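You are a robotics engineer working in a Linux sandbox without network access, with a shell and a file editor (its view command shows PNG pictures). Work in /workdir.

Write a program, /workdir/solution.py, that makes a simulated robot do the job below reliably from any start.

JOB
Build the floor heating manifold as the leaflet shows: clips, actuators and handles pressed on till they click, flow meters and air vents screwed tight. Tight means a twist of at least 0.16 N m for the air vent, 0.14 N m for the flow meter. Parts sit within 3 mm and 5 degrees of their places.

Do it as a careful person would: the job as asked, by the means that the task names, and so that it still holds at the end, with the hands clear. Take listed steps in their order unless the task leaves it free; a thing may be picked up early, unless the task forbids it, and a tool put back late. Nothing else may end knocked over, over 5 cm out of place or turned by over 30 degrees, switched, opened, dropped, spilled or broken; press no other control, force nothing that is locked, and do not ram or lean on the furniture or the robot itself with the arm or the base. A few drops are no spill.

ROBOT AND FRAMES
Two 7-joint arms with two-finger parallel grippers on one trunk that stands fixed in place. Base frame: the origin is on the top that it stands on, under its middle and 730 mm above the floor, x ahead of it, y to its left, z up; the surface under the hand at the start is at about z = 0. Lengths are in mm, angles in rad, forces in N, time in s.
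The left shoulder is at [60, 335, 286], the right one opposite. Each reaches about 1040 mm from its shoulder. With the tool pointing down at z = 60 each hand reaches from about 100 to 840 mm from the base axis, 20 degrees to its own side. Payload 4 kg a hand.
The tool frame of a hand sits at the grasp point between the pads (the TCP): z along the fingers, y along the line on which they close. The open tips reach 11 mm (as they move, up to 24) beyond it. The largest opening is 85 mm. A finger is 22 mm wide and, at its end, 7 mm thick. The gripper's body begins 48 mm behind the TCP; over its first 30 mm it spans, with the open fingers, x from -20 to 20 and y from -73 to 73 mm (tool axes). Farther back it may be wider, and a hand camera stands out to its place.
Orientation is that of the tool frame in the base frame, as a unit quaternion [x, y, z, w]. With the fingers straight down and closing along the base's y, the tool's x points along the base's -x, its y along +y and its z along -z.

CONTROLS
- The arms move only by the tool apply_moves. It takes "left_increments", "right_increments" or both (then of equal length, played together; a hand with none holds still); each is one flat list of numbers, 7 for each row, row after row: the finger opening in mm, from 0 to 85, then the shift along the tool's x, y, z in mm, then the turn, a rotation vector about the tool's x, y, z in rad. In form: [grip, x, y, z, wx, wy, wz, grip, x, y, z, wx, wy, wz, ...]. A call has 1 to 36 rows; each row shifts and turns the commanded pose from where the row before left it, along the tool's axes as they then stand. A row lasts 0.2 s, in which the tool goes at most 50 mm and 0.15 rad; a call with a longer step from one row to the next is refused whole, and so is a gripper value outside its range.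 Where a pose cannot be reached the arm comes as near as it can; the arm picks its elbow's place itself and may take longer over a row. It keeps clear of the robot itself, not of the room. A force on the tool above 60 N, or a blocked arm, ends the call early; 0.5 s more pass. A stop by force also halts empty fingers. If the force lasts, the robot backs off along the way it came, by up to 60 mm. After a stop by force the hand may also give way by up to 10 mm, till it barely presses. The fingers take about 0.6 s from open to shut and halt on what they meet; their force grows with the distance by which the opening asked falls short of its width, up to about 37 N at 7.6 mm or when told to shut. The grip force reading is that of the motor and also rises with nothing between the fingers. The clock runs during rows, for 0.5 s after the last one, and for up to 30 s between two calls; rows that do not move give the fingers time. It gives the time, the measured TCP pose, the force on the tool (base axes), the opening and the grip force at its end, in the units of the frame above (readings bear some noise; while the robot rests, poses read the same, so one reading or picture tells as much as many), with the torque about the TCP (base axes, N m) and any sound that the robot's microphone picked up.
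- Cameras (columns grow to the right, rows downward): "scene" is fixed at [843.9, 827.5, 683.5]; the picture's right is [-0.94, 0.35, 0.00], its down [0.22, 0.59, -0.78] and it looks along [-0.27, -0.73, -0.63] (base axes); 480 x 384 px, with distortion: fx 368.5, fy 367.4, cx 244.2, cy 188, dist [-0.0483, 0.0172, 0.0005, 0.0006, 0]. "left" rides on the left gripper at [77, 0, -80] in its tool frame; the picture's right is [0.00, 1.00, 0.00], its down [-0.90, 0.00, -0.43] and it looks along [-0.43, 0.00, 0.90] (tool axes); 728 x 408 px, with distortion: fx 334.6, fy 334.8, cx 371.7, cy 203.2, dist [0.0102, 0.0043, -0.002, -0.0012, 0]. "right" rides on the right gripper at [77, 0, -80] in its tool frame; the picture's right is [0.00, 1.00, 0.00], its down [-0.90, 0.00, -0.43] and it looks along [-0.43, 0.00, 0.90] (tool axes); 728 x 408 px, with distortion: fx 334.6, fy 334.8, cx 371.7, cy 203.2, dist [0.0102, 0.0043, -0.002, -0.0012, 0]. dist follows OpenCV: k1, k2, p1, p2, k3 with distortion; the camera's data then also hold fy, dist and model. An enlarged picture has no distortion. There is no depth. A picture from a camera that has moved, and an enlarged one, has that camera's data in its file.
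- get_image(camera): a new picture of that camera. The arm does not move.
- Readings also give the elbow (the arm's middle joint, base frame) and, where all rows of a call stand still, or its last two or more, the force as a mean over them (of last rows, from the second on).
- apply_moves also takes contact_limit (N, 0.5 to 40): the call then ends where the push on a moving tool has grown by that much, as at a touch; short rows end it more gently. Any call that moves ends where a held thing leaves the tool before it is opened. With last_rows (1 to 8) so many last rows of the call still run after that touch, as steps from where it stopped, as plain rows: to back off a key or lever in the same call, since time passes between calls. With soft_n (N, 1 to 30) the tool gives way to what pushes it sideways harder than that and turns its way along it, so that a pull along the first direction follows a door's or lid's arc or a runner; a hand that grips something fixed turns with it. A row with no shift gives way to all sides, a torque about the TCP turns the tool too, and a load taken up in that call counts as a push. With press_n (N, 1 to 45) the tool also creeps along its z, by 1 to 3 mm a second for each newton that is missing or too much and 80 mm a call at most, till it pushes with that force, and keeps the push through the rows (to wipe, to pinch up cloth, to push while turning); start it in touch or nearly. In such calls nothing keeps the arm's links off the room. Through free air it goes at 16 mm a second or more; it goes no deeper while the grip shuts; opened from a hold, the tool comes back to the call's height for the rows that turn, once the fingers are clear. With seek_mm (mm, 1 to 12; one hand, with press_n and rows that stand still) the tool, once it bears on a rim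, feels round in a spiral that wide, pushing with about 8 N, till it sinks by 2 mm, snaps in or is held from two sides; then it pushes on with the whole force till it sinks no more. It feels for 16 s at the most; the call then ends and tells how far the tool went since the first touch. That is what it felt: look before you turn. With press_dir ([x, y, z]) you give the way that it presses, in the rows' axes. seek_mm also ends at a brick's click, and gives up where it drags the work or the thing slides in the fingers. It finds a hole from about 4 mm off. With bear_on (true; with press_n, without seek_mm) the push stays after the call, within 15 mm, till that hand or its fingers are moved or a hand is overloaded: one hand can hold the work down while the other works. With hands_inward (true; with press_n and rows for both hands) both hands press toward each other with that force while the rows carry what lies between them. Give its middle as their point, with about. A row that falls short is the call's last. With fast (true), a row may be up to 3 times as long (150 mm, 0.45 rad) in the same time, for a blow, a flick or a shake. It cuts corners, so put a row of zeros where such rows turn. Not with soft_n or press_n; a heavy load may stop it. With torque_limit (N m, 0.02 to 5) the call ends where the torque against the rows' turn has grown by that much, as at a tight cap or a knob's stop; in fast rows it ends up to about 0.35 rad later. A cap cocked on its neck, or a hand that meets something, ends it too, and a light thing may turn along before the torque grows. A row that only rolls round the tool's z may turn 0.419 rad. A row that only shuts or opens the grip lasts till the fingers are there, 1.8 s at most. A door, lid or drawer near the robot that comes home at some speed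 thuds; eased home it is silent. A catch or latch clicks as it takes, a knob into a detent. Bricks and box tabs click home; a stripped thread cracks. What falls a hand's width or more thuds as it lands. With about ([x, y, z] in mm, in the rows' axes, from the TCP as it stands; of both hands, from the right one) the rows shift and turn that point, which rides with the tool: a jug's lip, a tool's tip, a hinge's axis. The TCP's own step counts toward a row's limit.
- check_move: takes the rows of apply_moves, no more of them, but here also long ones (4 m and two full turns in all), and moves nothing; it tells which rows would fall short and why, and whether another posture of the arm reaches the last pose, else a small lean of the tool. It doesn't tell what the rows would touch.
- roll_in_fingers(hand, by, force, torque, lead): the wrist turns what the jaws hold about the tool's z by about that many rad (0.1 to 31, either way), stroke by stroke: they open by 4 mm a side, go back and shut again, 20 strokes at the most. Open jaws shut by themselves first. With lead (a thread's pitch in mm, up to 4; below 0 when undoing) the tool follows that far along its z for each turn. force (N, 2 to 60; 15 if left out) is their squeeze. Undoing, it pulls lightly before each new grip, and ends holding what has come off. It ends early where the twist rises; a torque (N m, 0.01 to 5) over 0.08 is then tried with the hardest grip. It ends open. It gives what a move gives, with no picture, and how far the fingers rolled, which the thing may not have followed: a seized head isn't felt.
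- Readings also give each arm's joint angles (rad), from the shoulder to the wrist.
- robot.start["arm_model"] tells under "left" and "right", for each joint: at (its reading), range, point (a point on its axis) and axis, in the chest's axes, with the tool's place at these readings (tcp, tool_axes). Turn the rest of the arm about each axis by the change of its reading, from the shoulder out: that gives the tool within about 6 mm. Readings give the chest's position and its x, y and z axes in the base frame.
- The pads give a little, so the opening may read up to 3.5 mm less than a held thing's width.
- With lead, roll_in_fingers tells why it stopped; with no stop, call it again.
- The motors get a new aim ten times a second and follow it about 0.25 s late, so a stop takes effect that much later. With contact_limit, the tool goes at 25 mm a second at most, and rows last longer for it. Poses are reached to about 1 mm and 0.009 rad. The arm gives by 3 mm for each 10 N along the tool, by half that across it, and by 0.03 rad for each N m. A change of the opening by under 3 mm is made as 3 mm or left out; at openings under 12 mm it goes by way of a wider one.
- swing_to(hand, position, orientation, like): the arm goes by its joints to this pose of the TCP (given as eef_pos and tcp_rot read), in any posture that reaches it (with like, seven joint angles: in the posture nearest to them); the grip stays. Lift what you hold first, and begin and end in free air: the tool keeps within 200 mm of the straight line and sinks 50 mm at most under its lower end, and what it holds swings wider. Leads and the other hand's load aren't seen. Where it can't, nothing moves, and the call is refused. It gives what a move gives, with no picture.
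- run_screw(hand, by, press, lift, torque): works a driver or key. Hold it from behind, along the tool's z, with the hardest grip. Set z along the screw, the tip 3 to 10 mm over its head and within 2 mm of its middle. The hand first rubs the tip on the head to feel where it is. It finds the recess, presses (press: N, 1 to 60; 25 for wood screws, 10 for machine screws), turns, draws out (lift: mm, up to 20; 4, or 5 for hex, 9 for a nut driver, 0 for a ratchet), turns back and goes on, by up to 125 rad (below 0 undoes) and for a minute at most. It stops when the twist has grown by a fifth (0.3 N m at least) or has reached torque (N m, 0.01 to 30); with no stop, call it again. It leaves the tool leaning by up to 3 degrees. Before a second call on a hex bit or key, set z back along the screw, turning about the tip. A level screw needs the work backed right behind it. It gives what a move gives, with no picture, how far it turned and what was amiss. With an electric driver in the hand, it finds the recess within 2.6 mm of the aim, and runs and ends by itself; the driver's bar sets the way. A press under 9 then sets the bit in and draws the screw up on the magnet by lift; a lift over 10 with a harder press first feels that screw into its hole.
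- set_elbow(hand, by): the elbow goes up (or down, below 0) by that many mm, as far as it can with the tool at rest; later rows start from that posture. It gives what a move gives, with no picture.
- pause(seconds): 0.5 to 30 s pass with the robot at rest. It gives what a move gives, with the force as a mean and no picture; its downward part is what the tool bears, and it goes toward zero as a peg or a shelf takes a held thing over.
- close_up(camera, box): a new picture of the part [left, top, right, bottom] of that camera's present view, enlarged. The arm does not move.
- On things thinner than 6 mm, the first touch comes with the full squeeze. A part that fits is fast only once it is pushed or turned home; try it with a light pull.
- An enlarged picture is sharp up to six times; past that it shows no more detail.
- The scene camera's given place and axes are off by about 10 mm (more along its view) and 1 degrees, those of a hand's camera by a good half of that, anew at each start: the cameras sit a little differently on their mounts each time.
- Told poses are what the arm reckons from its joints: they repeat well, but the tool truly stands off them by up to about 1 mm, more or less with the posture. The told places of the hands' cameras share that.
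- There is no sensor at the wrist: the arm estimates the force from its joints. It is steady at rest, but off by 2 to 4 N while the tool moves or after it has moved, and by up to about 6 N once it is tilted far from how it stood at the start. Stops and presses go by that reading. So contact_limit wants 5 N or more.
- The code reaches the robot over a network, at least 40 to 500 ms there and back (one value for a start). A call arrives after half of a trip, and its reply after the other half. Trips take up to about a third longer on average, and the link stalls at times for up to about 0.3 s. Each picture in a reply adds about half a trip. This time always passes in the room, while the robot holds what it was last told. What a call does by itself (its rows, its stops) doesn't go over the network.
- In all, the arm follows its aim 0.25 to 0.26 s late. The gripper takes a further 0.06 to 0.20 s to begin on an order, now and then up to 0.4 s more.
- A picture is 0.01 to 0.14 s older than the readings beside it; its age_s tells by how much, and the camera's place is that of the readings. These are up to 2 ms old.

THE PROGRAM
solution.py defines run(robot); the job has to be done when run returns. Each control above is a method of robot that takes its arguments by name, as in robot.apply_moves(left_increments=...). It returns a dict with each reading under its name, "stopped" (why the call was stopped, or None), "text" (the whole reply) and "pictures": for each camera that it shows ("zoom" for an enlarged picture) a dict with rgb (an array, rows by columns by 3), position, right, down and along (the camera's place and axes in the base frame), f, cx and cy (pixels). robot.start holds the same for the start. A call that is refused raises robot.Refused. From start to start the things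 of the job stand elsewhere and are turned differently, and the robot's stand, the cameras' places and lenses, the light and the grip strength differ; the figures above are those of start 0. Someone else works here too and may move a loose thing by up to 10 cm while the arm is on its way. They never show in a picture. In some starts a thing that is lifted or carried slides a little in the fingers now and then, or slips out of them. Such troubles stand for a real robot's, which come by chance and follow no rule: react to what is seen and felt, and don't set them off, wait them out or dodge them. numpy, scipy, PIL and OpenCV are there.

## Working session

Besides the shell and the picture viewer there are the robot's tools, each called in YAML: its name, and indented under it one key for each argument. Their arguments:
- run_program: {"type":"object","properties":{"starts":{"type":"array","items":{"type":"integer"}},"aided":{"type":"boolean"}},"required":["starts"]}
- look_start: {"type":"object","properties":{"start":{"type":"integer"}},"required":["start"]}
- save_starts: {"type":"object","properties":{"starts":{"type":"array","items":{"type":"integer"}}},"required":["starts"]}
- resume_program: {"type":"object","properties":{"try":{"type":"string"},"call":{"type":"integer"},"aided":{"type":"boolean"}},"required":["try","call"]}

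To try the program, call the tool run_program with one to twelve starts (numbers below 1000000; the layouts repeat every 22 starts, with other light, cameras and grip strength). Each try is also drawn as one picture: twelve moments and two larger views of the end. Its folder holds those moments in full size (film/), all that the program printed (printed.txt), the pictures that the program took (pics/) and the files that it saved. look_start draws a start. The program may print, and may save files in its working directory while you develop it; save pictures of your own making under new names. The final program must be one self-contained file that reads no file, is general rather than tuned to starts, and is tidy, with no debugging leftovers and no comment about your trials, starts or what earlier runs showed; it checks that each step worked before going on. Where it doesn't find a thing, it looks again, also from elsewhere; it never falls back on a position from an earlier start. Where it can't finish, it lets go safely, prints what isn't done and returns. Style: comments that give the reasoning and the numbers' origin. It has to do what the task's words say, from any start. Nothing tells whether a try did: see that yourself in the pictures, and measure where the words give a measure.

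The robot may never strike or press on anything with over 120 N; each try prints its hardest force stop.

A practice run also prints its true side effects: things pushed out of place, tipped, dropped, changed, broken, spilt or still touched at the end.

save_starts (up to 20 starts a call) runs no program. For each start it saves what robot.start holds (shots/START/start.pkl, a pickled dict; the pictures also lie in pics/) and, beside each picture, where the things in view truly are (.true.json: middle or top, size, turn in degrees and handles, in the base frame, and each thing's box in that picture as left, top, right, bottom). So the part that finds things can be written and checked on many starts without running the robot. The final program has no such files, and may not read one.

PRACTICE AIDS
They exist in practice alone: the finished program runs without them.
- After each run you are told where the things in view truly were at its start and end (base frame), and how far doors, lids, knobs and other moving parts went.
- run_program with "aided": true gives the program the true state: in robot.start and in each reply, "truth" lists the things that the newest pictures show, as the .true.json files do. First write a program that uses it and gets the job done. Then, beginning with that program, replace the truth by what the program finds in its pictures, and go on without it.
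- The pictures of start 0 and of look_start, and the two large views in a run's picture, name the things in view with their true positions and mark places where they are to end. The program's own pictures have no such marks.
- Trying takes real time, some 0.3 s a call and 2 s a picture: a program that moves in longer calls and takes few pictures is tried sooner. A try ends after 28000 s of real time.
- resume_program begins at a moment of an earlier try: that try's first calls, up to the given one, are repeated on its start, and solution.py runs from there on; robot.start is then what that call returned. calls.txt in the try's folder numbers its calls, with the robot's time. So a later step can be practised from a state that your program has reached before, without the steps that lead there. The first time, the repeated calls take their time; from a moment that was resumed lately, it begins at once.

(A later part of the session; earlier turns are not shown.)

```bash
cd /workdir && cat dev/50_plan.py
```

```text
# ---------------------------------------------------------------------------------------------
# Planning.  A part is fitted with a grip from straight above.  One that lies is first stood up: it
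# is taken with the hand leaning one way, and put down with the hand leaning the other way.
# ---------------------------------------------------------------------------------------------

@dataclasses.dataclass
class Grasp:
    tool: np.ndarray  # in the part's frame
    width: float
    opening: int
    cost: float = 0.0
    up: np.ndarray = None  # the part's direction that points up once it is put down
    slack: float = 3.2  # how far from that width the fingers may halt


def top_grasps(kind, up=Z):
    """The grasps with which a part is fitted; best are those that close along the level while up points up."""
    height, width, opening = kind.hold
    tools = [shift(z=height) @ turn(Z, a) @ DOWN for a in np.arange(0, 2 * np.pi, np.pi / (12 if kind.fold == ROUND else 1))]
    return sorted((Grasp(tool, width, opening, 3 * abs(up @ tool[:3, 1])) for tool in tools), key=lambda grasp: grasp.cost)


def bar_grasps(bar):
    """Grasps across a bar's tube, best at its balance, which the valve puts 28 mm off its middle.

    They are best deep, so that a bar that slides down stays between the fingers, and square to the
    tube; but the closing fingers square up a bar that lies rolled by up to 0.6 rad against them.
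    """
    roll = np.arctan2(bar.T[2, 1], bar.T[2, 2])
    return sorted((Grasp(TUBE @ shift(x) @ turn(X, off) @ shift(z=height) @ turn(Z, a) @ DOWN, 30, opening,
                         abs(x + 28) / 15 + height / 20 + 5 * abs(off) + 2 * abs(roll + off) + opening / 60, slack=13)
                   for x in (-28, -46, -10) for off in np.arange(-4, 5) * 0.15 if abs(roll + off) < 0.9
                   for height in (-3, 3, 10, 17, 21) for opening in (52, 66, 82) for a in (0, np.pi)), key=lambda grasp: grasp.cost)


def lowest(corners, directions):
    return (corners @ np.transpose(directions)).min(0)


def turning_grasps(thing, ups, ground):
    """Grasps that clear the ground both as a part lies now and with one of ups pointing up."""
    kind, now, found = thing.kind, thing.T[2, :3], []
    floors = lowest(kind.shape.corners, ups)
    sideways, deep = np.meshgrid(np.arange(-12, 13, 4), np.arange(-8, 25, 1.0), indexing='ij')
    for line, width, patch in kind.pinches:
        slope, tip, opening = abs(line @ now), tip_of(width), int(width) + 16
        if slope > 0.65:
            continue
        hand = np.vstack([box_corners(boxes).reshape(-1, 3) for boxes in (finger_boxes(width), finger_boxes(opening))]
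                         + [box_corners(HAND_BOXES + [[-6] * 3, [6] * 3]).reshape(-1, 3)])
        for y, lean in itertools.product((line, -line), np.radians(np.arange(-65, 66, 5))):
            z = apply(turn(y, lean), unit((line @ now) * line - now))
            R = np.column_stack([np.cross(y, z), y, z])
            tilts, slopes = np.arccos(np.clip(-ups @ z, -1, 1)), np.abs(ups @ y)
            k = (tilts + 2 * slopes).argmin()
            if tilts[k] > 1.2 or slopes[k] > 0.3:
                continue
            # The pads are 22 wide and 37 long, and a part is safe only 1 mm within their rim.
            places = patch.mean(0) + sideways[..., None] * R[:, 0] + (deep[..., None] - tip) * z
            on_pad = (patch - places[..., None, :]) @ R
            held = (np.abs(on_pad[..., 0]) < 10) & (np.abs(on_pad[..., 2] - tip + 18.5) < 17.5)
            spread = np.hypot(*(np.where(held, on_pad[..., i], -99).max(2) - np.where(held, on_pad[..., i], 99).min(2) for i in (0, 2)))
            spread *= held.any(2)
            centre = (held @ patch) / np.maximum(held.sum(2), 1)[..., None]
            clear = np.minimum(places @ now + lowest(hand, [now @ R]) + thing.T[2, 3] - ground,
                               places @ ups[k] + lowest(hand, [ups[k] @ R]) - floors[k])
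            costs = (0.25 * np.maximum(14 - spread, 0) + 0.03 * np.abs(sideways) + 0.4 * np.maximum(3.5 - clear, 0)
                     + 0.03 * np.linalg.norm(centre - kind.shape.middle, axis=2)
                     + 0.1 * np.maximum(np.where(held, on_pad[..., 2], 99).min(2) - tip + 9, 0)
                     + UNREACHABLE * ((spread < 5) | (clear < HEADROOM + 0.1)))
            costs += 8 / width + 3 * (slope + slopes[k]) + 2 * sum(max(a - 0.5, 0) ** 2 for a in (abs(lean), tilts[k]))
            # Shallower grasps than the best are kept as well, for where something is in the fingers' way.
            found += [Grasp(pose(places[i, j], R), width, opening, costs[i, j], ups[k])
                      for i, best in enumerate(costs.argmin(1)) for j in range(best, -1, -2) if costs[i, j] < UNREACHABLE]
    return sorted(found, key=lambda grasp: grasp.cost)


def rough_grasps(thing, frame):
    """Grasps along any level line, for a part in a tight place; it may turn between the closing fingers."""
    found = []
    for yaw, lean in itertools.product(np.radians(np.arange(0, 360, 15)), np.radians(np.arange(-30, 31, 10))):
        tool = inv(thing.T) @ pose(thing.middle, frame[:3, :3]) @ turn(Z, yaw) @ turn(Y, lean) @ DOWN
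        skin = apply(inv(tool), thing.kind.shape.skin)
        for sideways in (0, -6, 6, -12, 12):
            strip = skin[np.abs(skin[:, 0] - sideways) < 13]
            for deep in range(18, -12, -3):  # how far past the part's middle the pads reach
                held = strip[strip[:, 2] < deep + 2]
                if len(held) < 20 or held[:, 2].min() > deep - 5 or np.ptp(held[:, 1]) < 0.9 * np.ptp(strip[:, 1]):
                    break
                low, high = held[:, 1].min(), held[:, 1].max()
                a, b = held[held[:, 1] < low + 1][:, ::2], held[held[:, 1] > high - 1][:, ::2]  # where the pads touch it
                askew = np.maximum(a.min(0) - b.max(0), b.min(0) - a.max(0)).clip(0).sum() / (high - low)
                width = 4 * int((high - low) / 4 + 1)
                cost = 4 * askew + abs(sideways) / 10 + 2 * lean ** 2 + max(6 - deep, 0) / 4
                found.append(Grasp(tool @ shift(sideways, (low + high) / 2, deep - tip_of(width)), width, width + 14, cost, slack=width - 2))
    return sorted(found, key=lambda grasp: grasp.cost)


def only_pads_touch(kind, grasp):
    """Whether the rest of a part keeps clear of the closing fingers and of the palm."""
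    boxes = np.vstack([finger_boxes(w) for w in (grasp.width + 2, grasp.opening)] + [HAND_BOXES]) + [[-2, 0, -2], [2, 0, 2]]
    q = apply(inv(grasp.tool), kind.shape.skin)[:, None]
    return not ((q > boxes[:, 0]) & (q < boxes[:, 1])).all(2).any()


def crowding(room):
    """The cost of a margin: parts are placed to about a mm, so 2 mm is the least that will do."""
    return np.interp(room, [0, 2, 4, 6, 9], [UNREACHABLE, 2.5, 0.9, 0.3, 0])


class Planner:
    """Ways to take one thing and to put it down, among the others as they now stand."""

    def __init__(self, bench, arms, thing):
        self.bench, self.arms, self.thing = bench, arms, thing
        self.others = Relief(bench, bench.besides(thing))
        self.all = Relief(bench, bench.besides(thing) + [thing])
        self.way_out = bench.way_out(thing)

    def free(self, grasps):
        """Yields the grasps with room for the open and the closed fingers, at a narrower opening if need be."""
        for first in range(0, len(grasps), 200):
            found = []
            for width, opening in {(grasp.width, grasp.opening) for grasp in grasps[first:first + 200]}:
                group = [grasp for grasp in grasps[first:first + 200] if (grasp.width, grasp.opening) == (width, opening)]
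                poses = np.array([self.thing.T @ grasp.tool for grasp in group])
                shut = self.others.room(poses, hand_points(int(width)))
                if self.way_out[:3, 3].any():
                    shut = np.minimum(shut, self.others.room(self.way_out @ poses, hand_points(int(width))))
                for size in (opening, opening - 6):
                    room = np.minimum(shut, self.all.room(poses, hand_points(size)))
                    found += [dataclasses.replace(grasp, opening=size, cost=grasp.cost + cost)
                              for grasp, cost in zip(group, crowding(room)) if cost < UNREACHABLE]
            yield from sorted(found, key=lambda grasp: grasp.cost)

    def picks(self, grasps, also=lambda arm, grasp: 0):
        """(cost, arm, grasp) for the best grasps that an arm can reach, best first."""
        found, easy = [], {}
        for grasp in grasps:
            way = grasp.tool[:3, :3].tobytes()
            if way not in easy:
                easy[way] = [arm for arm in self.arms if arm.cost(self.thing.T @ grasp.tool) < UNREACHABLE]
        for grasp in self.free([grasp for grasp in grasps if easy[grasp.tool[:3, :3].tobytes()]]):
            if only_pads_touch(self.thing.kind, grasp):
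                T = self.thing.T @ grasp.tool
                for arm in easy[grasp.tool[:3, :3].tobytes()]:
                    cost = grasp.cost + arm.cost(raised(T, 60), T) + also(arm, grasp)
                    found += [(cost, arm, grasp)] * bool(cost < UNREACHABLE)
            if len(found) >= 150:
                break
        return sorted(found, key=lambda pick: pick[0])

    def spots(self, arm, toward):
        """(cost, point) for free places on level ground, well within reach and on the way to a point."""
        bench = self.bench
        points = apply(bench.frame, [(x, y, 0) for x in range(-560, 440, 20) for y in range(-220, 200, 20)])
        on_mat, near_mat = (bench.within(points, MAT, margin) for margin in (32, -32))
        points[:, 2] = MAT_TOP * on_mat
        room, reach = self.others.elbow_room(points), np.linalg.norm((points - arm.shoulder)[:, :2], axis=1)
        way = sum(np.linalg.norm((points - end)[:, :2], axis=1) for end in (self.thing.middle, toward))
        costs = way / 200 + np.maximum(75 - room, 0) / 12 + np.maximum(np.abs(reach - 480) - 100, 0) / 40
        costs += 2.0 * ~on_mat + 0.6 * ~bench.within(points, MAT, 60)  # what slips or topples there may roll off the table
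        costs[(near_mat & ~on_mat) | (room < 42) | bench.within(points, bench.reserved)] = UNREACHABLE
        best = []
        for i in np.argsort(costs):
            if costs[i] < UNREACHABLE and len(best) < 14 and all(np.linalg.norm(points[i] - p) > 35 for _, p in best):
                best.append((costs[i], points[i]))
        return best

    def put_downs(self, arm, grasp, spots, worst=UNREACHABLE):
        """The best tool pose to let go at, with the grasp's side up, and its cost; that of taking it again is worst at most."""
        kind = self.thing.kind
        rest = tip_onto(grasp.up, Z) @ shift(*-kind.shape.middle)
        hand = np.vstack([hand_points(int(grasp.width)), hand_points(grasp.opening)])
        rest = raised(rest, -min(apply(rest, kind.shape.corners)[:, 2].min(), apply(rest @ grasp.tool, hand)[:, 2].min() - HEADROOM - 0.05))
        yaws = np.radians(np.arange(0, 360, 15))
        poses = np.concatenate([level_poses(point, yaws) @ rest for _, point in spots])
        tools = poses @ grasp.tool
        costs = np.repeat([cost for cost, _ in spots], len(yaws)) + 2 * crowding(self.others.room(tools, hand_points(grasp.opening)) - 3)
        picked = arm.posture(self.thing.T @ grasp.tool)[0]
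        for i in np.flatnonzero(costs < UNREACHABLE):
            joints, cost = arm.posture(tools[i])
            costs[i] += cost + 0.15 * np.abs(joints - picked).sum() + 3 * (joints[5] * picked[5] < 0)  # a flip takes a high swing
        if grasp.up[2] < 0.9:
            costs[costs < UNREACHABLE] += self.taking_again(Thing(kind, rest), poses[costs < UNREACHABLE], worst)
        for i in np.argsort(costs)[:20]:
            if costs[i] < UNREACHABLE and arm.cost(raised(tools[i], 60), tools[i]) < UNREACHABLE:
                return tools[i], costs[i]
        return None, UNREACHABLE

    def taking_again(self, lying, poses, worst):
        """For poses in which a part lies one and the same way, the cost of the grasp that has to follow."""
        kind, up = lying.kind, lying.T[2, :3]
        costs, tried = np.full(len(poses), worst, float), []
        for grasp in top_grasps(kind, up) if (kind.ready @ up).max() > 0.99 else turning_grasps(lying, kind.ready, 0):
            if len(poses) and len(tried) < 6 and not any(np.allclose(R, grasp.tool[:3, :3]) for R in tried) and only_pads_touch(kind, grasp):
                tried.append(grasp.tool[:3, :3])
                tools = poses @ grasp.tool
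                more = grasp.cost + crowding(self.others.room(tools, hand_points(grasp.opening)) - 3)
                for i in np.flatnonzero(more < costs):
                    costs[i] = min(costs[i], more[i] + min(arm.cost(tools[i]) for arm in self.arms))
        return costs

    def move(self, ups, toward):
        """(cost, arm, grasp, tool pose to let go at) that leaves the thing on a free place with one of ups up."""
        ground = self.bench.ground(apply(self.thing.T, self.thing.kind.shape.corners)).min()
        picks = self.picks(turning_grasps(self.thing, ups, ground))
        spots = {arm: self.spots(arm, toward) for arm in self.arms}
        plans, tried = [], []
        for cost, arm, grasp in picks:
            if spots[arm] and len(plans) < 3 and len(tried) < 12 and not any(a is arm and np.allclose(R, grasp.tool[:3, :3]) for a, R in tried):
                tried.append((arm, grasp.tool[:3, :3]))
                T, more = self.put_downs(arm, grasp, spots[arm])
                plans += [(cost + more, arm, grasp, T)] * bool(more < UNREACHABLE)
        return min(plans, key=lambda plan: plan[0], default=None)

    def next_move(self, toward):
        """The move that stands the thing up, or else one that lays it where that is easier."""
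        stand = self.move(self.thing.kind.ready, toward)
        if stand and stand[0] < 10:
            return stand
        lay = self.move(self.thing.kind.sides, toward)
        return lay if lay and (not stand or lay[0] + 4 < stand[0]) else stand

    def rough_move(self, _):
        """A move that only gets the thing out; where it is put down is left open."""
        return next((pick + (None,) for pick in self.picks(rough_grasps(self.thing, self.bench.frame))), None)


def sight(point, distance, yaw, lean=(0, 0, 0)):
    """The tool's pose from which the camera looks straight at a point."""
    return shift(*point) @ turn(lean) @ turn(Z, yaw) @ DOWN @ shift(*-apply(Camera.TOLD, distance * Z))


def viewpoints(arm, relief, point, distance, yaws):
    """(cost, pose) from which an arm can look at a point; it leans in or out where it has to."""
    outward, found = np.cross(unit((point - arm.shoulder) * [1, 1, 0]), Z), []
    for yaw in yaws:
        for lean in (0, 0.2, -0.2, 0.4, -0.4, 0.6, 0.8):
            for back in (0, 40, 80, 140, 200):
                T = sight(point, distance + back, yaw, lean * outward)
                if relief.rise(T, hand_points(85)) < -25:
                    cramped = max(130 - TRUNK.shape.gap(T[None, :3, 3])[0], 0)  # the camera swings 100 mm wide as the hand turns
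                    cost = arm.cost(T) + 2 * abs(lean) + back / 80 + cramped / 15
                    found += [(cost, T)] * bool(cost < UNREACHABLE)
                    break
    return found
```

```bash
cd /workdir && sed -n 1,300p dev/60_job.py
```

```text
# ---------------------------------------------------------------------------------------------
# The job.
# ---------------------------------------------------------------------------------------------

@dataclasses.dataclass
class Seat:
    """Where a part goes: at which bar, how far along it, and how high its underside is over the bar's top."""

    kind: Kind
    bar: str
    x: float
    height: float

    def __str__(self):
        return f'{self.kind.name} at {self.x:.0f} mm on the {BARS[self.bar].name}'


SEATS = ([Seat(CLIP, bar, x, -22.3) for bar in BAR_Y for x in (-SADDLE_X, SADDLE_X)]
         + [Seat(METER, 'red', x, 4) for x in PORTS_X]
         + [Seat(VENT, bar, VENT_X, 4) for bar in BAR_Y]
         + [Seat(ACTUATOR, 'blue', x, 4) for x in PORTS_X]
         + [Seat(HANDLES[bar], bar, SPINDLE_X, 6) for bar in BAR_Y]
         + [Seat(THERMOMETERS[bar], bar, POCKET_X, 3) for bar in BAR_Y])

# The wrist's twist reads to about 0.05 N m, so the twist asked for lies well over what counts as tight.
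TIGHT = {METER: 0.14 + 0.11, VENT: 0.16 + 0.11}
LANE = -125  # the kit's y along the manifold's front, clear of the plate
ATTEMPTS = 12  # at each step


class Job:
    def __init__(self, robot):
        self.robot, self.bench = robot, None
        self.arms = [Arm(robot, 'left'), Arm(robot, 'right')]
        self.busy = list(self.arms)  # the arms that aren't parked
        self.bars_to_do, self.to_do = list(BAR_Y), list(SEATS)

    # ----- Moving about -----

    def relief(self):
        return Relief(self.bench, self.bench.besides()) if self.bench and self.bench.bars else Unseen

    def park(self, arm):
        """Takes an arm up and out to its own side."""
        if arm in self.busy:
            yaw = np.clip(arm.sign * wrap(yaw_of(arm.aim @ DOWN) - arm.sign * 2.5) + 2.5, 0.5, 4) * arm.sign
            arm.fly(self.relief(), shift(380, 560 * arm.sign, 330) @ turn(Z, yaw) @ DOWN)
            self.busy.remove(arm)

    def use(self, arm):
        for other in self.arms:
            if other is not arm:
                self.park(other)
        self.busy = [arm]
        return arm

    def hover(self, arm, relief, T, least=45):
        """Goes to above a pose, where the hand and its load are clear of all that is near."""
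        top = raised(T, max(relief.rise(T, arm.points) + 14, least))
        self.use(arm).fly(relief, top, T, by_way_of=self.detour(arm.aim @ arm.load.T, top @ arm.load.T) if arm.load else ())
        return top[2, 3] - T[2, 3]

    def detour(self, start, end):
        """Points to carry a part past.  Over the manifold it could fall out of reach, and off the mat it would roll away."""
        bench = self.bench
        (x0, y0, z), (x1, y1, _) = bench.local([start[:3, 3], end[:3, 3]])
        ways = [[], [(x1, LANE)], [(x0, y1)], [(x1, y0)]] + [[(x, LANE), (x1, LANE)] for x in (x0, -270, 215)] + [[(x0, LANE)]]

        def risk(way):
            points = apply(bench.frame, polyline([(x, y, z) for x, y in [(x0, y0), *way, (x1, y1)]]))
            return (1 + 3 * ~bench.within(points, MAT, 30) + 6 * bench.within(points, MANIFOLD)).sum() + 6 * len(way)

        return [apply(bench.frame, (x, y, z)) for x, y in min(ways, key=risk)]

    # ----- Looking -----

    def view(self, arm, point, distance, yaw):
        relief, options = self.relief(), []
        for off in (0, -0.3, 0.3, -0.6, 0.6, -1, 1):
            options += [(cost + 2 * abs(off), T) for cost, T in viewpoints(arm, relief, point, distance, [yaw + off])]
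        if not options:
            raise Stuck('a place is out of sight')
        self.use(arm).fly(relief, min(options, key=lambda option: option[0])[1])
        return arm.look()

    def views_round(self, arm, x, y, distance, quarters):
        """Pictures of a place in the kit's frame, with the hand turned outward by so many quarter turns."""
        point, ahead = apply(self.bench.frame, (x, y, MAT_TOP)), yaw_of(self.bench.frame) - np.pi / 2
        return [self.view(arm, point, distance, ahead + arm.sign * quarter * np.pi / 2) for quarter in quarters]

    def survey(self):
        """Finds the plate, calibrates the cameras on it, and finds all the rest."""
        for arm in self.arms:
            arm.slide(raised(arm.aim, max(330 - arm.aim[2, 3], 1)))
        wide, plates = {}, []
        for arm in self.arms:
            places = ((480, 0), (480, 220 * arm.sign), (480, -180 * arm.sign), (640, 0), (330, 0))
            sightings = (find_plate(self.view(arm, np.array([x, y, 0]), 460, 0.4 * arm.sign)) for x, y in places)
            plate = plates[0] if plates else next(filter(None, sightings), None)
            if not plate:
                raise Stuck('the plate is nowhere to be seen')
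            self.bench = Bench(plate)
            views = self.views_round(arm, 0, -40, 430, (0, 1, 2))
            seen = [(view, plate) for view in views if (plate := find_plate(view))]
            if len(seen) < 2:
                raise Stuck('the plate shows too badly to calibrate on')
            plate, _ = calibrate(*zip(*seen))
            wide[arm] = views + self.views_round(arm, 330 * arm.sign, -20, 430, (3, 2, 1, 0))
            fit(plate, wide[arm], (3, 2, 2, 1.5, 1, 0.8, 0.6, 0.5), LEVEL, calibrate=True)
            plates.append(plate)
        views = sum(wide.values(), [])
        for view in views:
            view.forget()
        fit(plates[0], views, doubt=LEVEL)
        self.bench = bench = Bench(plates[0])
        bench.furniture.append(find_leaflet(views, bench))
        for arm in self.arms:
            arm.to_leaflet = inv(bench.furniture[-1].T @ turn(X, SHEET_SLOPE))
        middle = [view for arm in self.arms for view in wide[arm][:3]]
        on_rests = [(x, y, BAR_ON_RESTS - 15, 0, 0, 0) for x, y in ((-30, -230), (30, -100))]
        bench.bars = {colour: find_bar(colour, middle, bench, *on_rests) for colour in BAR_Y}
        for bar in bench.bars.values():
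            bar.checked = bar.quality > GOOD
        for arm in self.arms:
            self.update(wide[arm][3:], apply(bench.frame, (400 * arm.sign, 0, 0)), 350)
        self.update(middle, bench.frame[:3, 3], 280)
        # Now that nothing is in doubt below, closer pictures settle how each camera is tilted.
        for arm in self.arms[::-1]:
            close = [self.views_round(arm, x * arm.sign, -30, 220, [quarter])[0] for x, quarter in ((110, 0.5), (-60, 2))]
            fit(Thing(PLATE, bench.plate.T), wide[arm] + close, (1.5, 1, 0.8, 0.6, 0.5), LEVEL, calibrate=True)

    def update(self, views, centre, radius, doubted=()):
        """Brings what is known of the loose parts near a point up to date from new pictures.

        Parts that are still plainly where they were stay; the doubted ones must also beat other poses.
        """
        bench = self.bench
        views = [view.among([bench.plate, *bench.bars.values(), *bench.fitted]) for view in views]
        near = [t for t in bench.loose if np.linalg.norm((t.middle - centre)[:2]) < radius and sum(v.sees(t.middle[None])[0] for v in views) > 1]
        for thing in near:
            refine(thing, [v for v in views if v.sees(thing.middle[None])[0]], bench.besides(thing, bench.woodwork))
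        rivals = [t for t in near if t.quality < SURE or t in doubted]
        bench.loose = [t for t in bench.loose if t not in rivals]
        kinds = list(dict.fromkeys(seat.kind for seat in self.to_do))
        found = find_parts(views, bench, centre, radius, bench.besides(bench.woodwork), kinds, rivals)
        for thing in near + found:
            settle(thing, bench)
        # There are no more parts than seats; of more, the least sure are gone from there or never were.
        # The manifold's metal mimics parts, so one that seems to lie in it counts only if one is missing.
        things, bench.loose = sorted(bench.loose + found, key=lambda t: 0.1 * self.has_fallen_in(t) - t.quality), []
        for thing in things:
            missing = sum(seat.kind is thing.kind for seat in self.to_do) - sum(t.kind is thing.kind for t in bench.loose)
            if thing.kind in kinds and missing >= self.has_fallen_in(thing):
                bench.loose.append(thing)

    def has_fallen_in(self, thing):
        return bool(not self.bars_to_do and self.bench.within(thing.middle, MANIFOLD, -20))

    def views_of(self, point):
        """Close pictures of a place from three sides."""
        relief, views = self.relief(), []
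        options = {arm: viewpoints(arm, relief, point, 200, np.radians(np.arange(0, 360, 30))) for arm in self.arms}
        arm = min(self.arms, key=lambda arm: sum(sorted([cost for cost, _ in options[arm]] + [9] * 16)[:16]) - 6 * (arm in self.busy))
        if not options[arm]:
            raise Stuck('a place is out of sight')
        self.use(arm).fingers(85)
        for _ in range(3):
            def cost(option):
                apart = [angle_between((option[1] @ Camera.TOLD)[:3, 2], view.pose[:3, 2]) for view in views]
                return option[0] + 0.1 * np.abs(arm.posture(option[1])[0] - arm.joints).sum() + 8 * sum(max(0.75 - a, 0) for a in apart)

            arm.fly(relief, min(options[arm], key=cost)[1])
            views.append(arm.look())
        return views

    def inspect(self, point, doubted=(), radius=110):
        views = self.views_of(point)
        self.update(views, point, radius, doubted)
        for thing in self.bench.loose:
            thing.checked = np.linalg.norm((thing.middle - point)[:2]) < 25 or thing.checked
        return views

    def candidates(self, kind):
        """The loose parts of a kind, but for those that a close look has hardly borne out."""
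        return [t for t in self.bench.loose if t.kind is kind and (t.quality > FAIR or not t.checked)]

    def search(self, kind):
        """Looks for a missing part: over the whole table, into the manifold, and over the table from closer by."""
        places = ([(x, -20, 400, 350) for x in (330, -360, 0)] + [(x, 0, 230, 140) for x in (-190, -80, 30, 140)]
                  + [(x, y, 330, 230) for x in (330, -330, 0, -560) for y in (-130, 110)])
        for x, y, distance, radius in places:
            point = apply(self.bench.frame, (x, y, 0))
            arm = min(self.arms, key=lambda arm: np.linalg.norm(point - arm.shoulder))
            self.use(arm).fingers(85)
            with contextlib.suppress(Stuck):
                self.update(self.views_round(arm, x, y, distance, (0, 1, 2, 3)), point, radius)
            if self.candidates(kind):
                return

    # ----- Taking and putting down -----

    def grip(self, arm, thing, grasp):
        bench, kind = self.bench, thing.kind
        thing.checked = False
        self.use(arm).fingers(grasp.opening)
        height = self.hover(arm, self.relief(), thing.T @ grasp.tool)
        # A last look, in the posture of the grasp, takes out the arm's own error and shows if the thing was moved.
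        seen = Thing(kind, thing.T)
        refine(seen, [arm.look(thing.middle, 2 * kind.shape.radius + 50)], bench.besides(thing, bench.woodwork), doubt=LEVEL)
        moved = not is_same(kind, seen.T, thing.T, 4, 0.15)
        if seen.quality < (SURE + 0.05 if moved else GOOD + 0.05):
            raise Stuck(f'the {kind.name} is not where it was')
        thing.T = seen.T
        if moved and not any(g.opening == grasp.opening for g in Planner(bench, self.arms, thing).free([grasp])):
            raise Stuck(f'the {kind.name} has moved too near to something')
        T = raised(thing.T @ grasp.tool, 0.6)  # the arm ends a descent about that much low
        if not arm.is_at(raised(T, height), 2):
            arm.slide(raised(T, height))
        if not arm.slide(T, 4, contact_limit=8) and arm.tool[2, 3] > T[2, 3] + 1.5:
            raise Stuck(f'the hand met something on its way down to the {kind.name}')
        arm.fingers(0)
        if abs(arm.opening - grasp.width) > grasp.slack:
            arm.fingers(grasp.opening)
            raise Stuck(f'the fingers missed the {kind.name}')
        # The pads centre the thing between them; the other ways it stays as far off as the tool is.
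        off = (inv(arm.tool) @ thing.T @ grasp.tool)[:3, 3] * [1, 0, 1]
        arm.load = Thing(kind, shift(*off) @ inv(grasp.tool))
        arm.grasp = dataclasses.replace(grasp, width=min(grasp.width, arm.opening + 1))
        bench.loose = [t for t in bench.loose if t is not thing]
        if (way_out := bench.way_out(thing))[:3, 3].any():
            arm.slide(raised(way_out @ arm.aim, 1.5), 2.5, contact_limit=10)

    def check_load(self, arm, hangs=False):
        """Looks whether the load still sits in the fingers as it was taken; if it slid, notes how it sits now.

        One picture hardly tells distance, but a load that hangs straight down can only have slid along the fingers.
        """
        load = arm.load
        view = arm.look(apply(arm.tool, load.middle), 2 * load.kind.shape.radius + 30)
        view.tool = np.eye(4)
        doubt = np.array([0.2, 0.3, 4, 0.01, 0.01, 0.01] if hangs else [3, 0.5, 3, 0.01, 0.15, 0.01])
        trials = [Thing(load.kind, shift(*down * arm.tool[2, :3] * [-1, 0, -1]) @ load.T) for down in (0, 4, 8, -5)]
        seen = max(trials, key=lambda t: refine(t, [view], doubt=doubt) - 0.01 * np.linalg.norm(t.middle - load.middle))
        if seen.quality > GOOD and not is_same(load.kind, seen.T, load.T, 1.8, 0.06):
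            load.T = seen.T

    def put_down(self, arm, T, by_touch=False):
        """Sets the load down with the tool at about T; by_touch, wherever it meets the ground."""
        goal = T @ inv(arm.grasp.tool)
        height = self.hover(arm, self.relief(), T, 25)
        self.check_load(arm)
        T = goal @ inv(arm.load.T)
        if arm.slide(raised(T, 7), 4, contact_limit=8) or by_touch:
            arm.slide(raised(T, -10 if by_touch else -1.5), 1, contact_limit=5)
        if arm.tool[2, 3] > T[2, 3] + 5 and not by_touch:
            raise Stuck(f'something is in the way of the {arm.load.kind.name}')
        thing = Thing(arm.load.kind, arm.tool @ arm.load.T)
        settle(thing, self.bench)
        thing.quality, thing.checked = SURE, thing.tilt < 0.1 and not by_touch  # what lies may roll
        self.bench.loose.append(thing)
        self.let_go(arm, max(Relief(self.bench, [thing]).rise(arm.tool, hand_points(arm.grasp.opening)) + 15, height))

    def let_go(self, arm, height):
        arm.load = None
        arm.fingers(arm.grasp.opening)
        if not arm.is_at(arm.aim, 1.2):  # what was left of a push has let the tool spring forward
            arm.aim = arm.tool
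        arm.slide(raised(arm.aim, height), 12)

    def recover(self):
        """After a mishap: puts down what a hand still holds, lifts it clear, and looks for what it lost."""
        for arm in list(self.busy):
            if arm.load and arm.load.kind not in LOOSE:
                arm.slide(raised(arm.aim, -60), 2.5, contact_limit=8)
                self.bench.bars[arm.load.kind.colour].T = arm.tool @ arm.load.T
                self.let_go(arm, 60)
            # What was lost may lie anywhere round the fingers, so they go straight up.
            arm.slide(raised(arm.aim, np.clip(self.relief().rise(arm.aim, arm.points) + (70 if arm.lost else 15), 1, 150)), 8)
            if arm.load:
                held = Thing(arm.load.kind, arm.tool @ arm.load.T)
                self.put_aside(arm)
                if self.has_fallen_in(held):  # what stopped it there may be a part that fell in unseen
                    self.look_for(held)
            elif arm.lost:
                lost, arm.lost = arm.lost, None
                self.look_for(lost)

    def put_aside(self, arm):
        thing = Thing(arm.load.kind, arm.tool @ arm.load.T)
        ups = np.vstack([thing.kind.ready, thing.kind.sides])
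        _, across, along = arm.load.T[:3, :3] @ ups.T  # best is the hand upright and closing along the level
        arm.grasp = dataclasses.replace(arm.grasp, tool=inv(arm.load.T), up=ups[(along + np.abs(across)).argmin()])
        planner = Planner(self.bench, self.arms, thing)
        spots = [spot for spot in planner.spots(arm, thing.middle) if np.linalg.norm((spot[1] - thing.middle)[:2]) > 50]
        T = planner.put_downs(arm, arm.grasp, spots, worst=20)[0] if spots else None
        if T is None:
            raise Stuck(f'there is no free place for the {thing.kind.name}')
        self.put_down(arm, T, by_touch=True)

    def look_for(self, lost):
```

```bash
cd /workdir && sed -n 300,600p dev/60_job.py
```

```text
    def look_for(self, lost):
        """Looks below where a thing left the fingers; over its seat, it may have dropped onto that."""
        if lost.kind not in LOOSE:
            self.bench.bars[lost.kind.colour].T = lost.T
            return
        views, seat = self.inspect(lost.middle * [1, 1, 0] + 30 * Z, radius=160), self.to_do[0]
        if seat.kind is lost.kind and np.linalg.norm((lost.T - self.home(seat))[:2, 3]) < 40:
            part = self.on_seat(seat, views)
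            self.bench.loose += [part] * part.checked

    def on_seat(self, seat, views):
        """The part that best fits some pictures on or just over a seat."""
        part = max((Thing(seat.kind, raised(self.home(seat), z)) for z in (0, 5, 10, 16)), key=lambda t: refine(t, views, self.bench.fixed))
        part.checked = bool(part.quality > FAIR + 0.05)
        return part

    # ----- Getting a part ready -----

    def fetch(self, seat):
        """Gets a part for a seat into a hand, upright and held from above; gives that arm."""
        bench, kind = self.bench, seat.kind
        for _ in range(12):
            for _ in range(2):
                if not self.candidates(kind):
                    self.search(kind)
            things = self.candidates(kind) or [t for t in bench.loose if t.kind is kind]
            if not things:
                raise Hopeless(f'no {kind.name} is to be found')
            thing = min(things, key=lambda t: self.effort(t, seat)) if len(things) > 1 else things[0]
            if not thing.checked:
                self.inspect(thing.middle, [thing])
                continue
            picks = self.top_picks(Planner(bench, self.arms, thing), seat)
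            if picks:
                _, arm, grasp = picks[0]
                self.grip(arm, thing, grasp)
                return arm
            self.shift_part(thing, self.home(seat)[:3, 3])
        raise Stuck(f'no {kind.name} could be stood up')

    def shift_part(self, thing, toward):
        """Does the next thing toward having a part upright on a free place.

        That is to move it, or else a neighbour that is in the way, or else either with a rough grasp.
        """
        near = sorted(self.bench.loose, key=lambda t: np.linalg.norm(t.middle - thing.middle))[:4]
        near = [t for t in near if np.linalg.norm(t.middle - thing.middle) < 110]
        for plan, part in itertools.product((Planner.next_move, Planner.rough_move), near):
            if move := plan(Planner(self.bench, self.arms, part), toward if part is thing else part.middle):
                if not part.checked:
                    return self.inspect(part.middle, [part])
                _, arm, grasp, T = move
                self.grip(arm, part, grasp)
                return self.put_aside(arm) if T is None else self.put_down(arm, T)
        thing.checked = False
        raise Stuck(f'there is no way to take the {thing.kind.name}')

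    def clear_site(self):
        """Takes away the parts that the bars' ends would lie on or cover."""
        bench = self.bench
        self.inspect(apply(bench.frame, (SPINDLE_X, 0, 30)))
        for _ in range(12):
            sites = [((-242, 180), (y - 38, y + 38)) for y in BAR_Y.values()]
            things = [t for t in bench.loose if t.quality > FAIR and any(bench.within(apply(t.T, t.kind.shape.corners), site).any() for site in sites)]
            if not things:
                return
            self.shift_part(things[0], things[0].middle)

    def top_picks(self, planner, seat):
        def also(arm, grasp):
            T = planner.thing.T @ grasp.tool
            turning = np.abs(arm.posture(T)[0] - arm.joints).sum()
            return self.tool_at_seat(arm, T, seat)[0] + 0.05 * turning + 0.6 * (arm not in self.busy)

        up = planner.thing.T[2, :3]
        return planner.picks(top_grasps(seat.kind, up), also) if up[2] > np.cos(np.arccos(seat.kind.ready[0, 2]) + 0.45) else []

    def tool_at_seat(self, arm, taken, seat):
        """The cost and the pose of holding a part at its seat, closing across the bar; a dial keeps its turn."""
        weight = 10 if seat.kind in THERMOMETERS.values() else 0.1
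        poses = [self.home(seat) @ shift(z=seat.kind.hold[0]) @ turn(Z, a) @ DOWN for a in (0, np.pi)]
        return min(((arm.cost(raised(T, 60), T) + weight * angle_between(T[:3, 0], taken[:3, 0]), T) for T in poses), key=lambda o: o[0])

    def effort(self, thing, seat):
        """About how hard a part is to get at.  A doubtful one comes last, and one that fell into the manifold first."""
        planner = Planner(self.bench, self.arms, thing)
        plan = (0,) if self.top_picks(planner, seat) else planner.move(seat.kind.ready, self.home(seat)[:3, 3]) or (20 + thing.tilt,)
        return plan[0] + 100 * max(SURE - thing.quality, 0) - 3 * thing.checked - 25 * self.has_fallen_in(thing)

    # ----- Fitting -----

    def carrier(self, seat):
        """What a part goes on, and where on that.  A clip goes by its saddle, as a bar may lie a mm or two along."""
        if seat.kind is CLIP:
            return self.bench.plate, shift(seat.x, BAR_Y[seat.bar], BAR_IN_SADDLES + seat.height - PLATE_TOP)
        return self.bench.bars[seat.bar], shift(seat.x, 0, seat.height)

    def home(self, seat):
        carrier, place = self.carrier(seat)
        return carrier.T @ place

    def take_bar(self, colour, home):
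        bench = self.bench
        bar = bench.bars[colour]
        if not bar.checked:  # it was dropped or laid badly, and may lie any way near where it was last
            y = bench.local(bar.middle)[1]
            self.use(self.busy[0]).fingers(85)
            views = self.views_round(self.busy[0], -28, y, 360, (0, 1, 2, 3))
            refine(bar, views, spreads=(8, 5, 3, 2, 1.2, 0.8, 0.5))
            found = find_bar(colour, views, bench, (-40, y - 80, 28, -2, -0.12, -0.25), (40, y + 80, 85, 2, 0.12, 0.25))
            bar = bench.bars[colour] = max(bar, found, key=lambda t: t.quality)
        options = []
        for grasp in itertools.islice(Planner(bench, self.arms, bar).free(bar_grasps(bar)), 12):
            squared = TUBE @ tip_onto(grasp.tool[:3, 2], -Z) @ inv(TUBE) @ grasp.tool
            options += [(grasp.cost + arm.cost(bar.T @ grasp.tool, raised(home @ squared, 40), home @ squared) - (arm in self.busy), arm, grasp, squared)
                        for arm in self.arms]
        cost, arm, grasp, squared = min(options, key=lambda option: option[0], default=[UNREACHABLE] * 4)
        if cost > UNREACHABLE - 2:
            raise Stuck(f'there is no way to take the {bar.kind.name}')
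        self.grip(arm, bar, grasp)
        arm.load.T = arm.load.T @ grasp.tool @ inv(squared)
        return arm

    def lay_bar(self, colour):
        """Lifts a bar into its saddles.  It weighs 8 N, so it goes slowly and just clear of what lies below."""
        bench, home = self.bench, self.bench.frame @ shift(0, BAR_Y[colour], BAR_IN_SADDLES)
        arm = self.take_bar(colour, home)
        bar = bench.bars[colour]
        relief, points = Relief(bench, bench.besides(bar)), arm.points
        way = inv(arm.aim) @ home @ inv(arm.load.T)
        poses = [arm.aim @ nudge(x) for x in np.linspace(np.zeros(6), [*way[:3, 3], *rotvec(way)], 34)]
        poses = [raised(T, max(relief.rise(T, points) + 14, 0)) for T in poses]
        arm.slide(poses[0], 5)
        arm.trace(poses[1:], contact_limit=15)
        self.check_load(arm)
        T = home @ inv(arm.load.T)
        arm.slide(raised(T, max(arm.tool[2, 3] - T[2, 3], 24)), 5)  # its underside clears the saddles' cheeks from 18 mm on
        arm.slide(raised(T, -5), 2.5, contact_limit=8)
        arm.slide(raised(arm.aim, -1))
        self.let_go(arm, 100)
        bar.T = home
        refine(bar, [arm.look()], doubt=LEVEL, spreads=(5, 3, 2, 1.2, 0.8, 0.5))
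        if bar.quality < GOOD or not is_same(bar.kind, bar.T, home, 1.8, 0.02):
            raise Stuck(f'the {bar.kind.name} lies off its place')

    def seat_in(self, view, seat, part):
        """A seat's pose as one picture shows it, which takes out the arm's error in that posture."""
        carrier, place = self.carrier(seat)
        others = [t for t in (*self.bench.bars.values(), *self.bench.fitted, part) if t is not carrier]
        trials = [Thing(carrier.kind, carrier.T @ shift(x)) for x in (0, -2, 2)]
        shares = [fit(trial, [view], (2, 1.5, 1, 0.7, 0.5, 0.5), np.array([1.5, 1.5, 0.2, 0.001, 0.001, 0.002]), others) for trial in trials]
        return trials[np.argmax(np.add(shares, (0.05, 0, 0)))].T @ place

    def mount(self, arm, seat):
        """Puts the part in a hand on its seat and makes it fast."""
        bench, kind, load, home = self.bench, seat.kind, arm.load, self.home(seat)
        load.T = load.T @ arm.grasp.tool @ inv(top_grasps(kind)[0].tool)  # the same pose, but for the part's symmetry
        arm.grasp = top_grasps(kind)[0]
        T, relief = self.tool_at_seat(arm, arm.aim, seat)[1], self.relief()
        spin = inv(home) @ T @ inv(arm.grasp.tool)
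        height = self.hover(arm, relief, T, 30)
        self.check_load(arm, hangs=True)
        T = self.seat_in(arm.look(home[:3, 3], 150), seat, Thing(kind, arm.tool @ load.T)) @ spin @ inv(load.T)
        if not arm.slide(raised(T, 22), 5, contact_limit=8):  # no stud or pocket stands over 17 mm high
            raise Stuck(f'something is in the way of the {kind.name}')
        arm.clicked = False
        arm.slide(raised(T, -2), 1.6, contact_limit=5)
        if kind in TIGHT:
            self.screw(arm, T, TIGHT[kind])
        elif kind in THERMOMETERS.values():
            arm.stay(2, press_n=5)  # it is a loose fit
            self.seek(arm, T, 5)
        else:
            self.press(arm, T)
        self.let_go(arm, height + 5)
        self.confirm(arm, seat)
        bench.fitted.append(Thing(kind, home))

    def confirm(self, arm, seat):
        """Looks whether a part has stayed on its seat; in doubt, from three more sides."""
        home = self.home(seat)
        view = arm.look(home[:3, 3], 150)
        home = self.seat_in(view, seat, Thing(seat.kind, home))
        part = Thing(seat.kind, home)
        refine(part, [view], self.bench.fixed, doubt=np.array([0.5, 0.5, 3, 0.03, 0.03, 0.1]))
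        if part.quality < FAIR or not is_same(seat.kind, part.T, home, 2.5, 0.07):
            part = self.on_seat(seat, self.views_of(home[:3, 3]))
            if part.quality < GOOD or not is_same(seat.kind, part.T, home, 3, 0.09):
                self.bench.loose += [part] * part.checked
                raise Stuck(f'the {seat.kind.name} does not sit on its seat')

    def seek(self, arm, T, gap):
        """If a part stops more than gap mm above its place: presses lightly, and then feels round for the seat."""
        def is_high(more=0):
            return arm.tool[2, 3] > T[2, 3] + gap + more

        if is_high():
            arm.stay(2, press_n=6)
            if is_high():
                arm.stay(3, press_n=9, seek_mm=3)  # a wider circle would lever the bar out of its clips
            missed = is_high(0.9) or np.linalg.norm((arm.tool - T)[:2, 3]) > 3.5  # or it has sunk beside the seat
            arm.stay(2, press_n=2)
            if missed:
                raise Stuck(f'the {arm.load.kind.name} does not find its seat')

    def press(self, arm, T):
        """Presses a part on, harder and harder, till it clicks."""
        self.seek(arm, T, 3.5)
        for force in (25, 36, 45):
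            if not arm.clicked:
                arm.stay(5, press_n=force)
        if not arm.clicked:  # the force reads up to 4 N high; 3 mm more of the arm's give make 10 N
            arm.play([(0, 0, 1, 0, 0, 0)] * 3 + [np.zeros(6)] * 2)
        arm.stay(5, press_n=2)
        if not arm.clicked:
            raise Stuck(f'the {arm.load.kind.name} does not click')

    def screw(self, arm, T, torque):
        """Turns a part till the twist rises to torque.  Its thread has three turns of 1.5 mm: 18.8 rad."""
        self.seek(arm, T, 6)
        total = 0
        for _ in range(4):
            angle, tight = arm.roll(31, torque=torque, lead=1.5)
            total += angle
            if tight and total > 16:
                return
            if total > 30:
                break
        for _ in range(2):  # it has jammed or never caught, so it comes off again
            arm.roll(-12, lead=-1.5)
        raise Stuck(f'the {arm.load.kind.name} does not go tight')

    def press_again(self, seat):
        """Presses on a fitted clip with the shut fingers."""
        arm, (_, T) = min(((arm, self.tool_at_seat(arm, arm.aim, seat)) for arm in self.arms), key=lambda o: o[1][0] - (o[0] in self.busy))
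        T = raised(T, tip_of(0))
        self.use(arm).fingers(0)
        height = self.hover(arm, self.relief(), T, 20)
        arm.slide(raised(T, -2), 2.5, contact_limit=5)
        arm.stay(5, press_n=42)
        arm.slide(raised(arm.aim, height + 12), 6)

    def persist(self, what, step):
        """Does a step, with new attempts after mishaps."""
        for attempt in range(ATTEMPTS):
            try:
                if attempt:
                    self.recover()
                return step()
            except Stuck as why:
                print(f'{what}: {why}')
        raise Hopeless(f'{what}: gave up')

    def work(self):
        if not self.bench:
            self.persist('survey', self.survey)
        if len(self.bars_to_do) == 2:
            self.persist('clearing', self.clear_site)
        for colour in list(self.bars_to_do):
            self.persist(BARS[colour].name, lambda: self.lay_bar(colour))
            self.bars_to_do.remove(colour)
        self.bench.reserved = (-280, 220), (LANE, 130)
        for seat in list(self.to_do):
            self.persist(seat, lambda: self.mount(self.fetch(seat), seat))
            self.to_do.remove(seat)
            if any(arm.popped for arm in self.arms):  # a clip was heard to let go
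                for clip in (s for s in SEATS if s.kind is CLIP and s not in self.to_do):
                    self.persist(clip, lambda: self.press_again(clip))
                for arm in self.arms:
                    arm.popped = False

    def leave(self):
        """Puts down what a hand may still hold, and takes both hands away."""
        with contextlib.suppress(Stuck):
            if any(arm.load for arm in self.arms):
                self.recover()
        for arm in self.arms:
            with contextlib.suppress(Stuck):
                self.park(arm)


def run(robot):
    job = Job(robot)
    try:
        job.work()
    except (Stuck, Hopeless) as why:
        print(why)
    job.leave()
    undone = [BARS[colour].name for colour in job.bars_to_do] + [str(seat) for seat in job.to_do]
    print('Not done: ' + '; '.join(undone) if undone else 'The manifold is built.')
```

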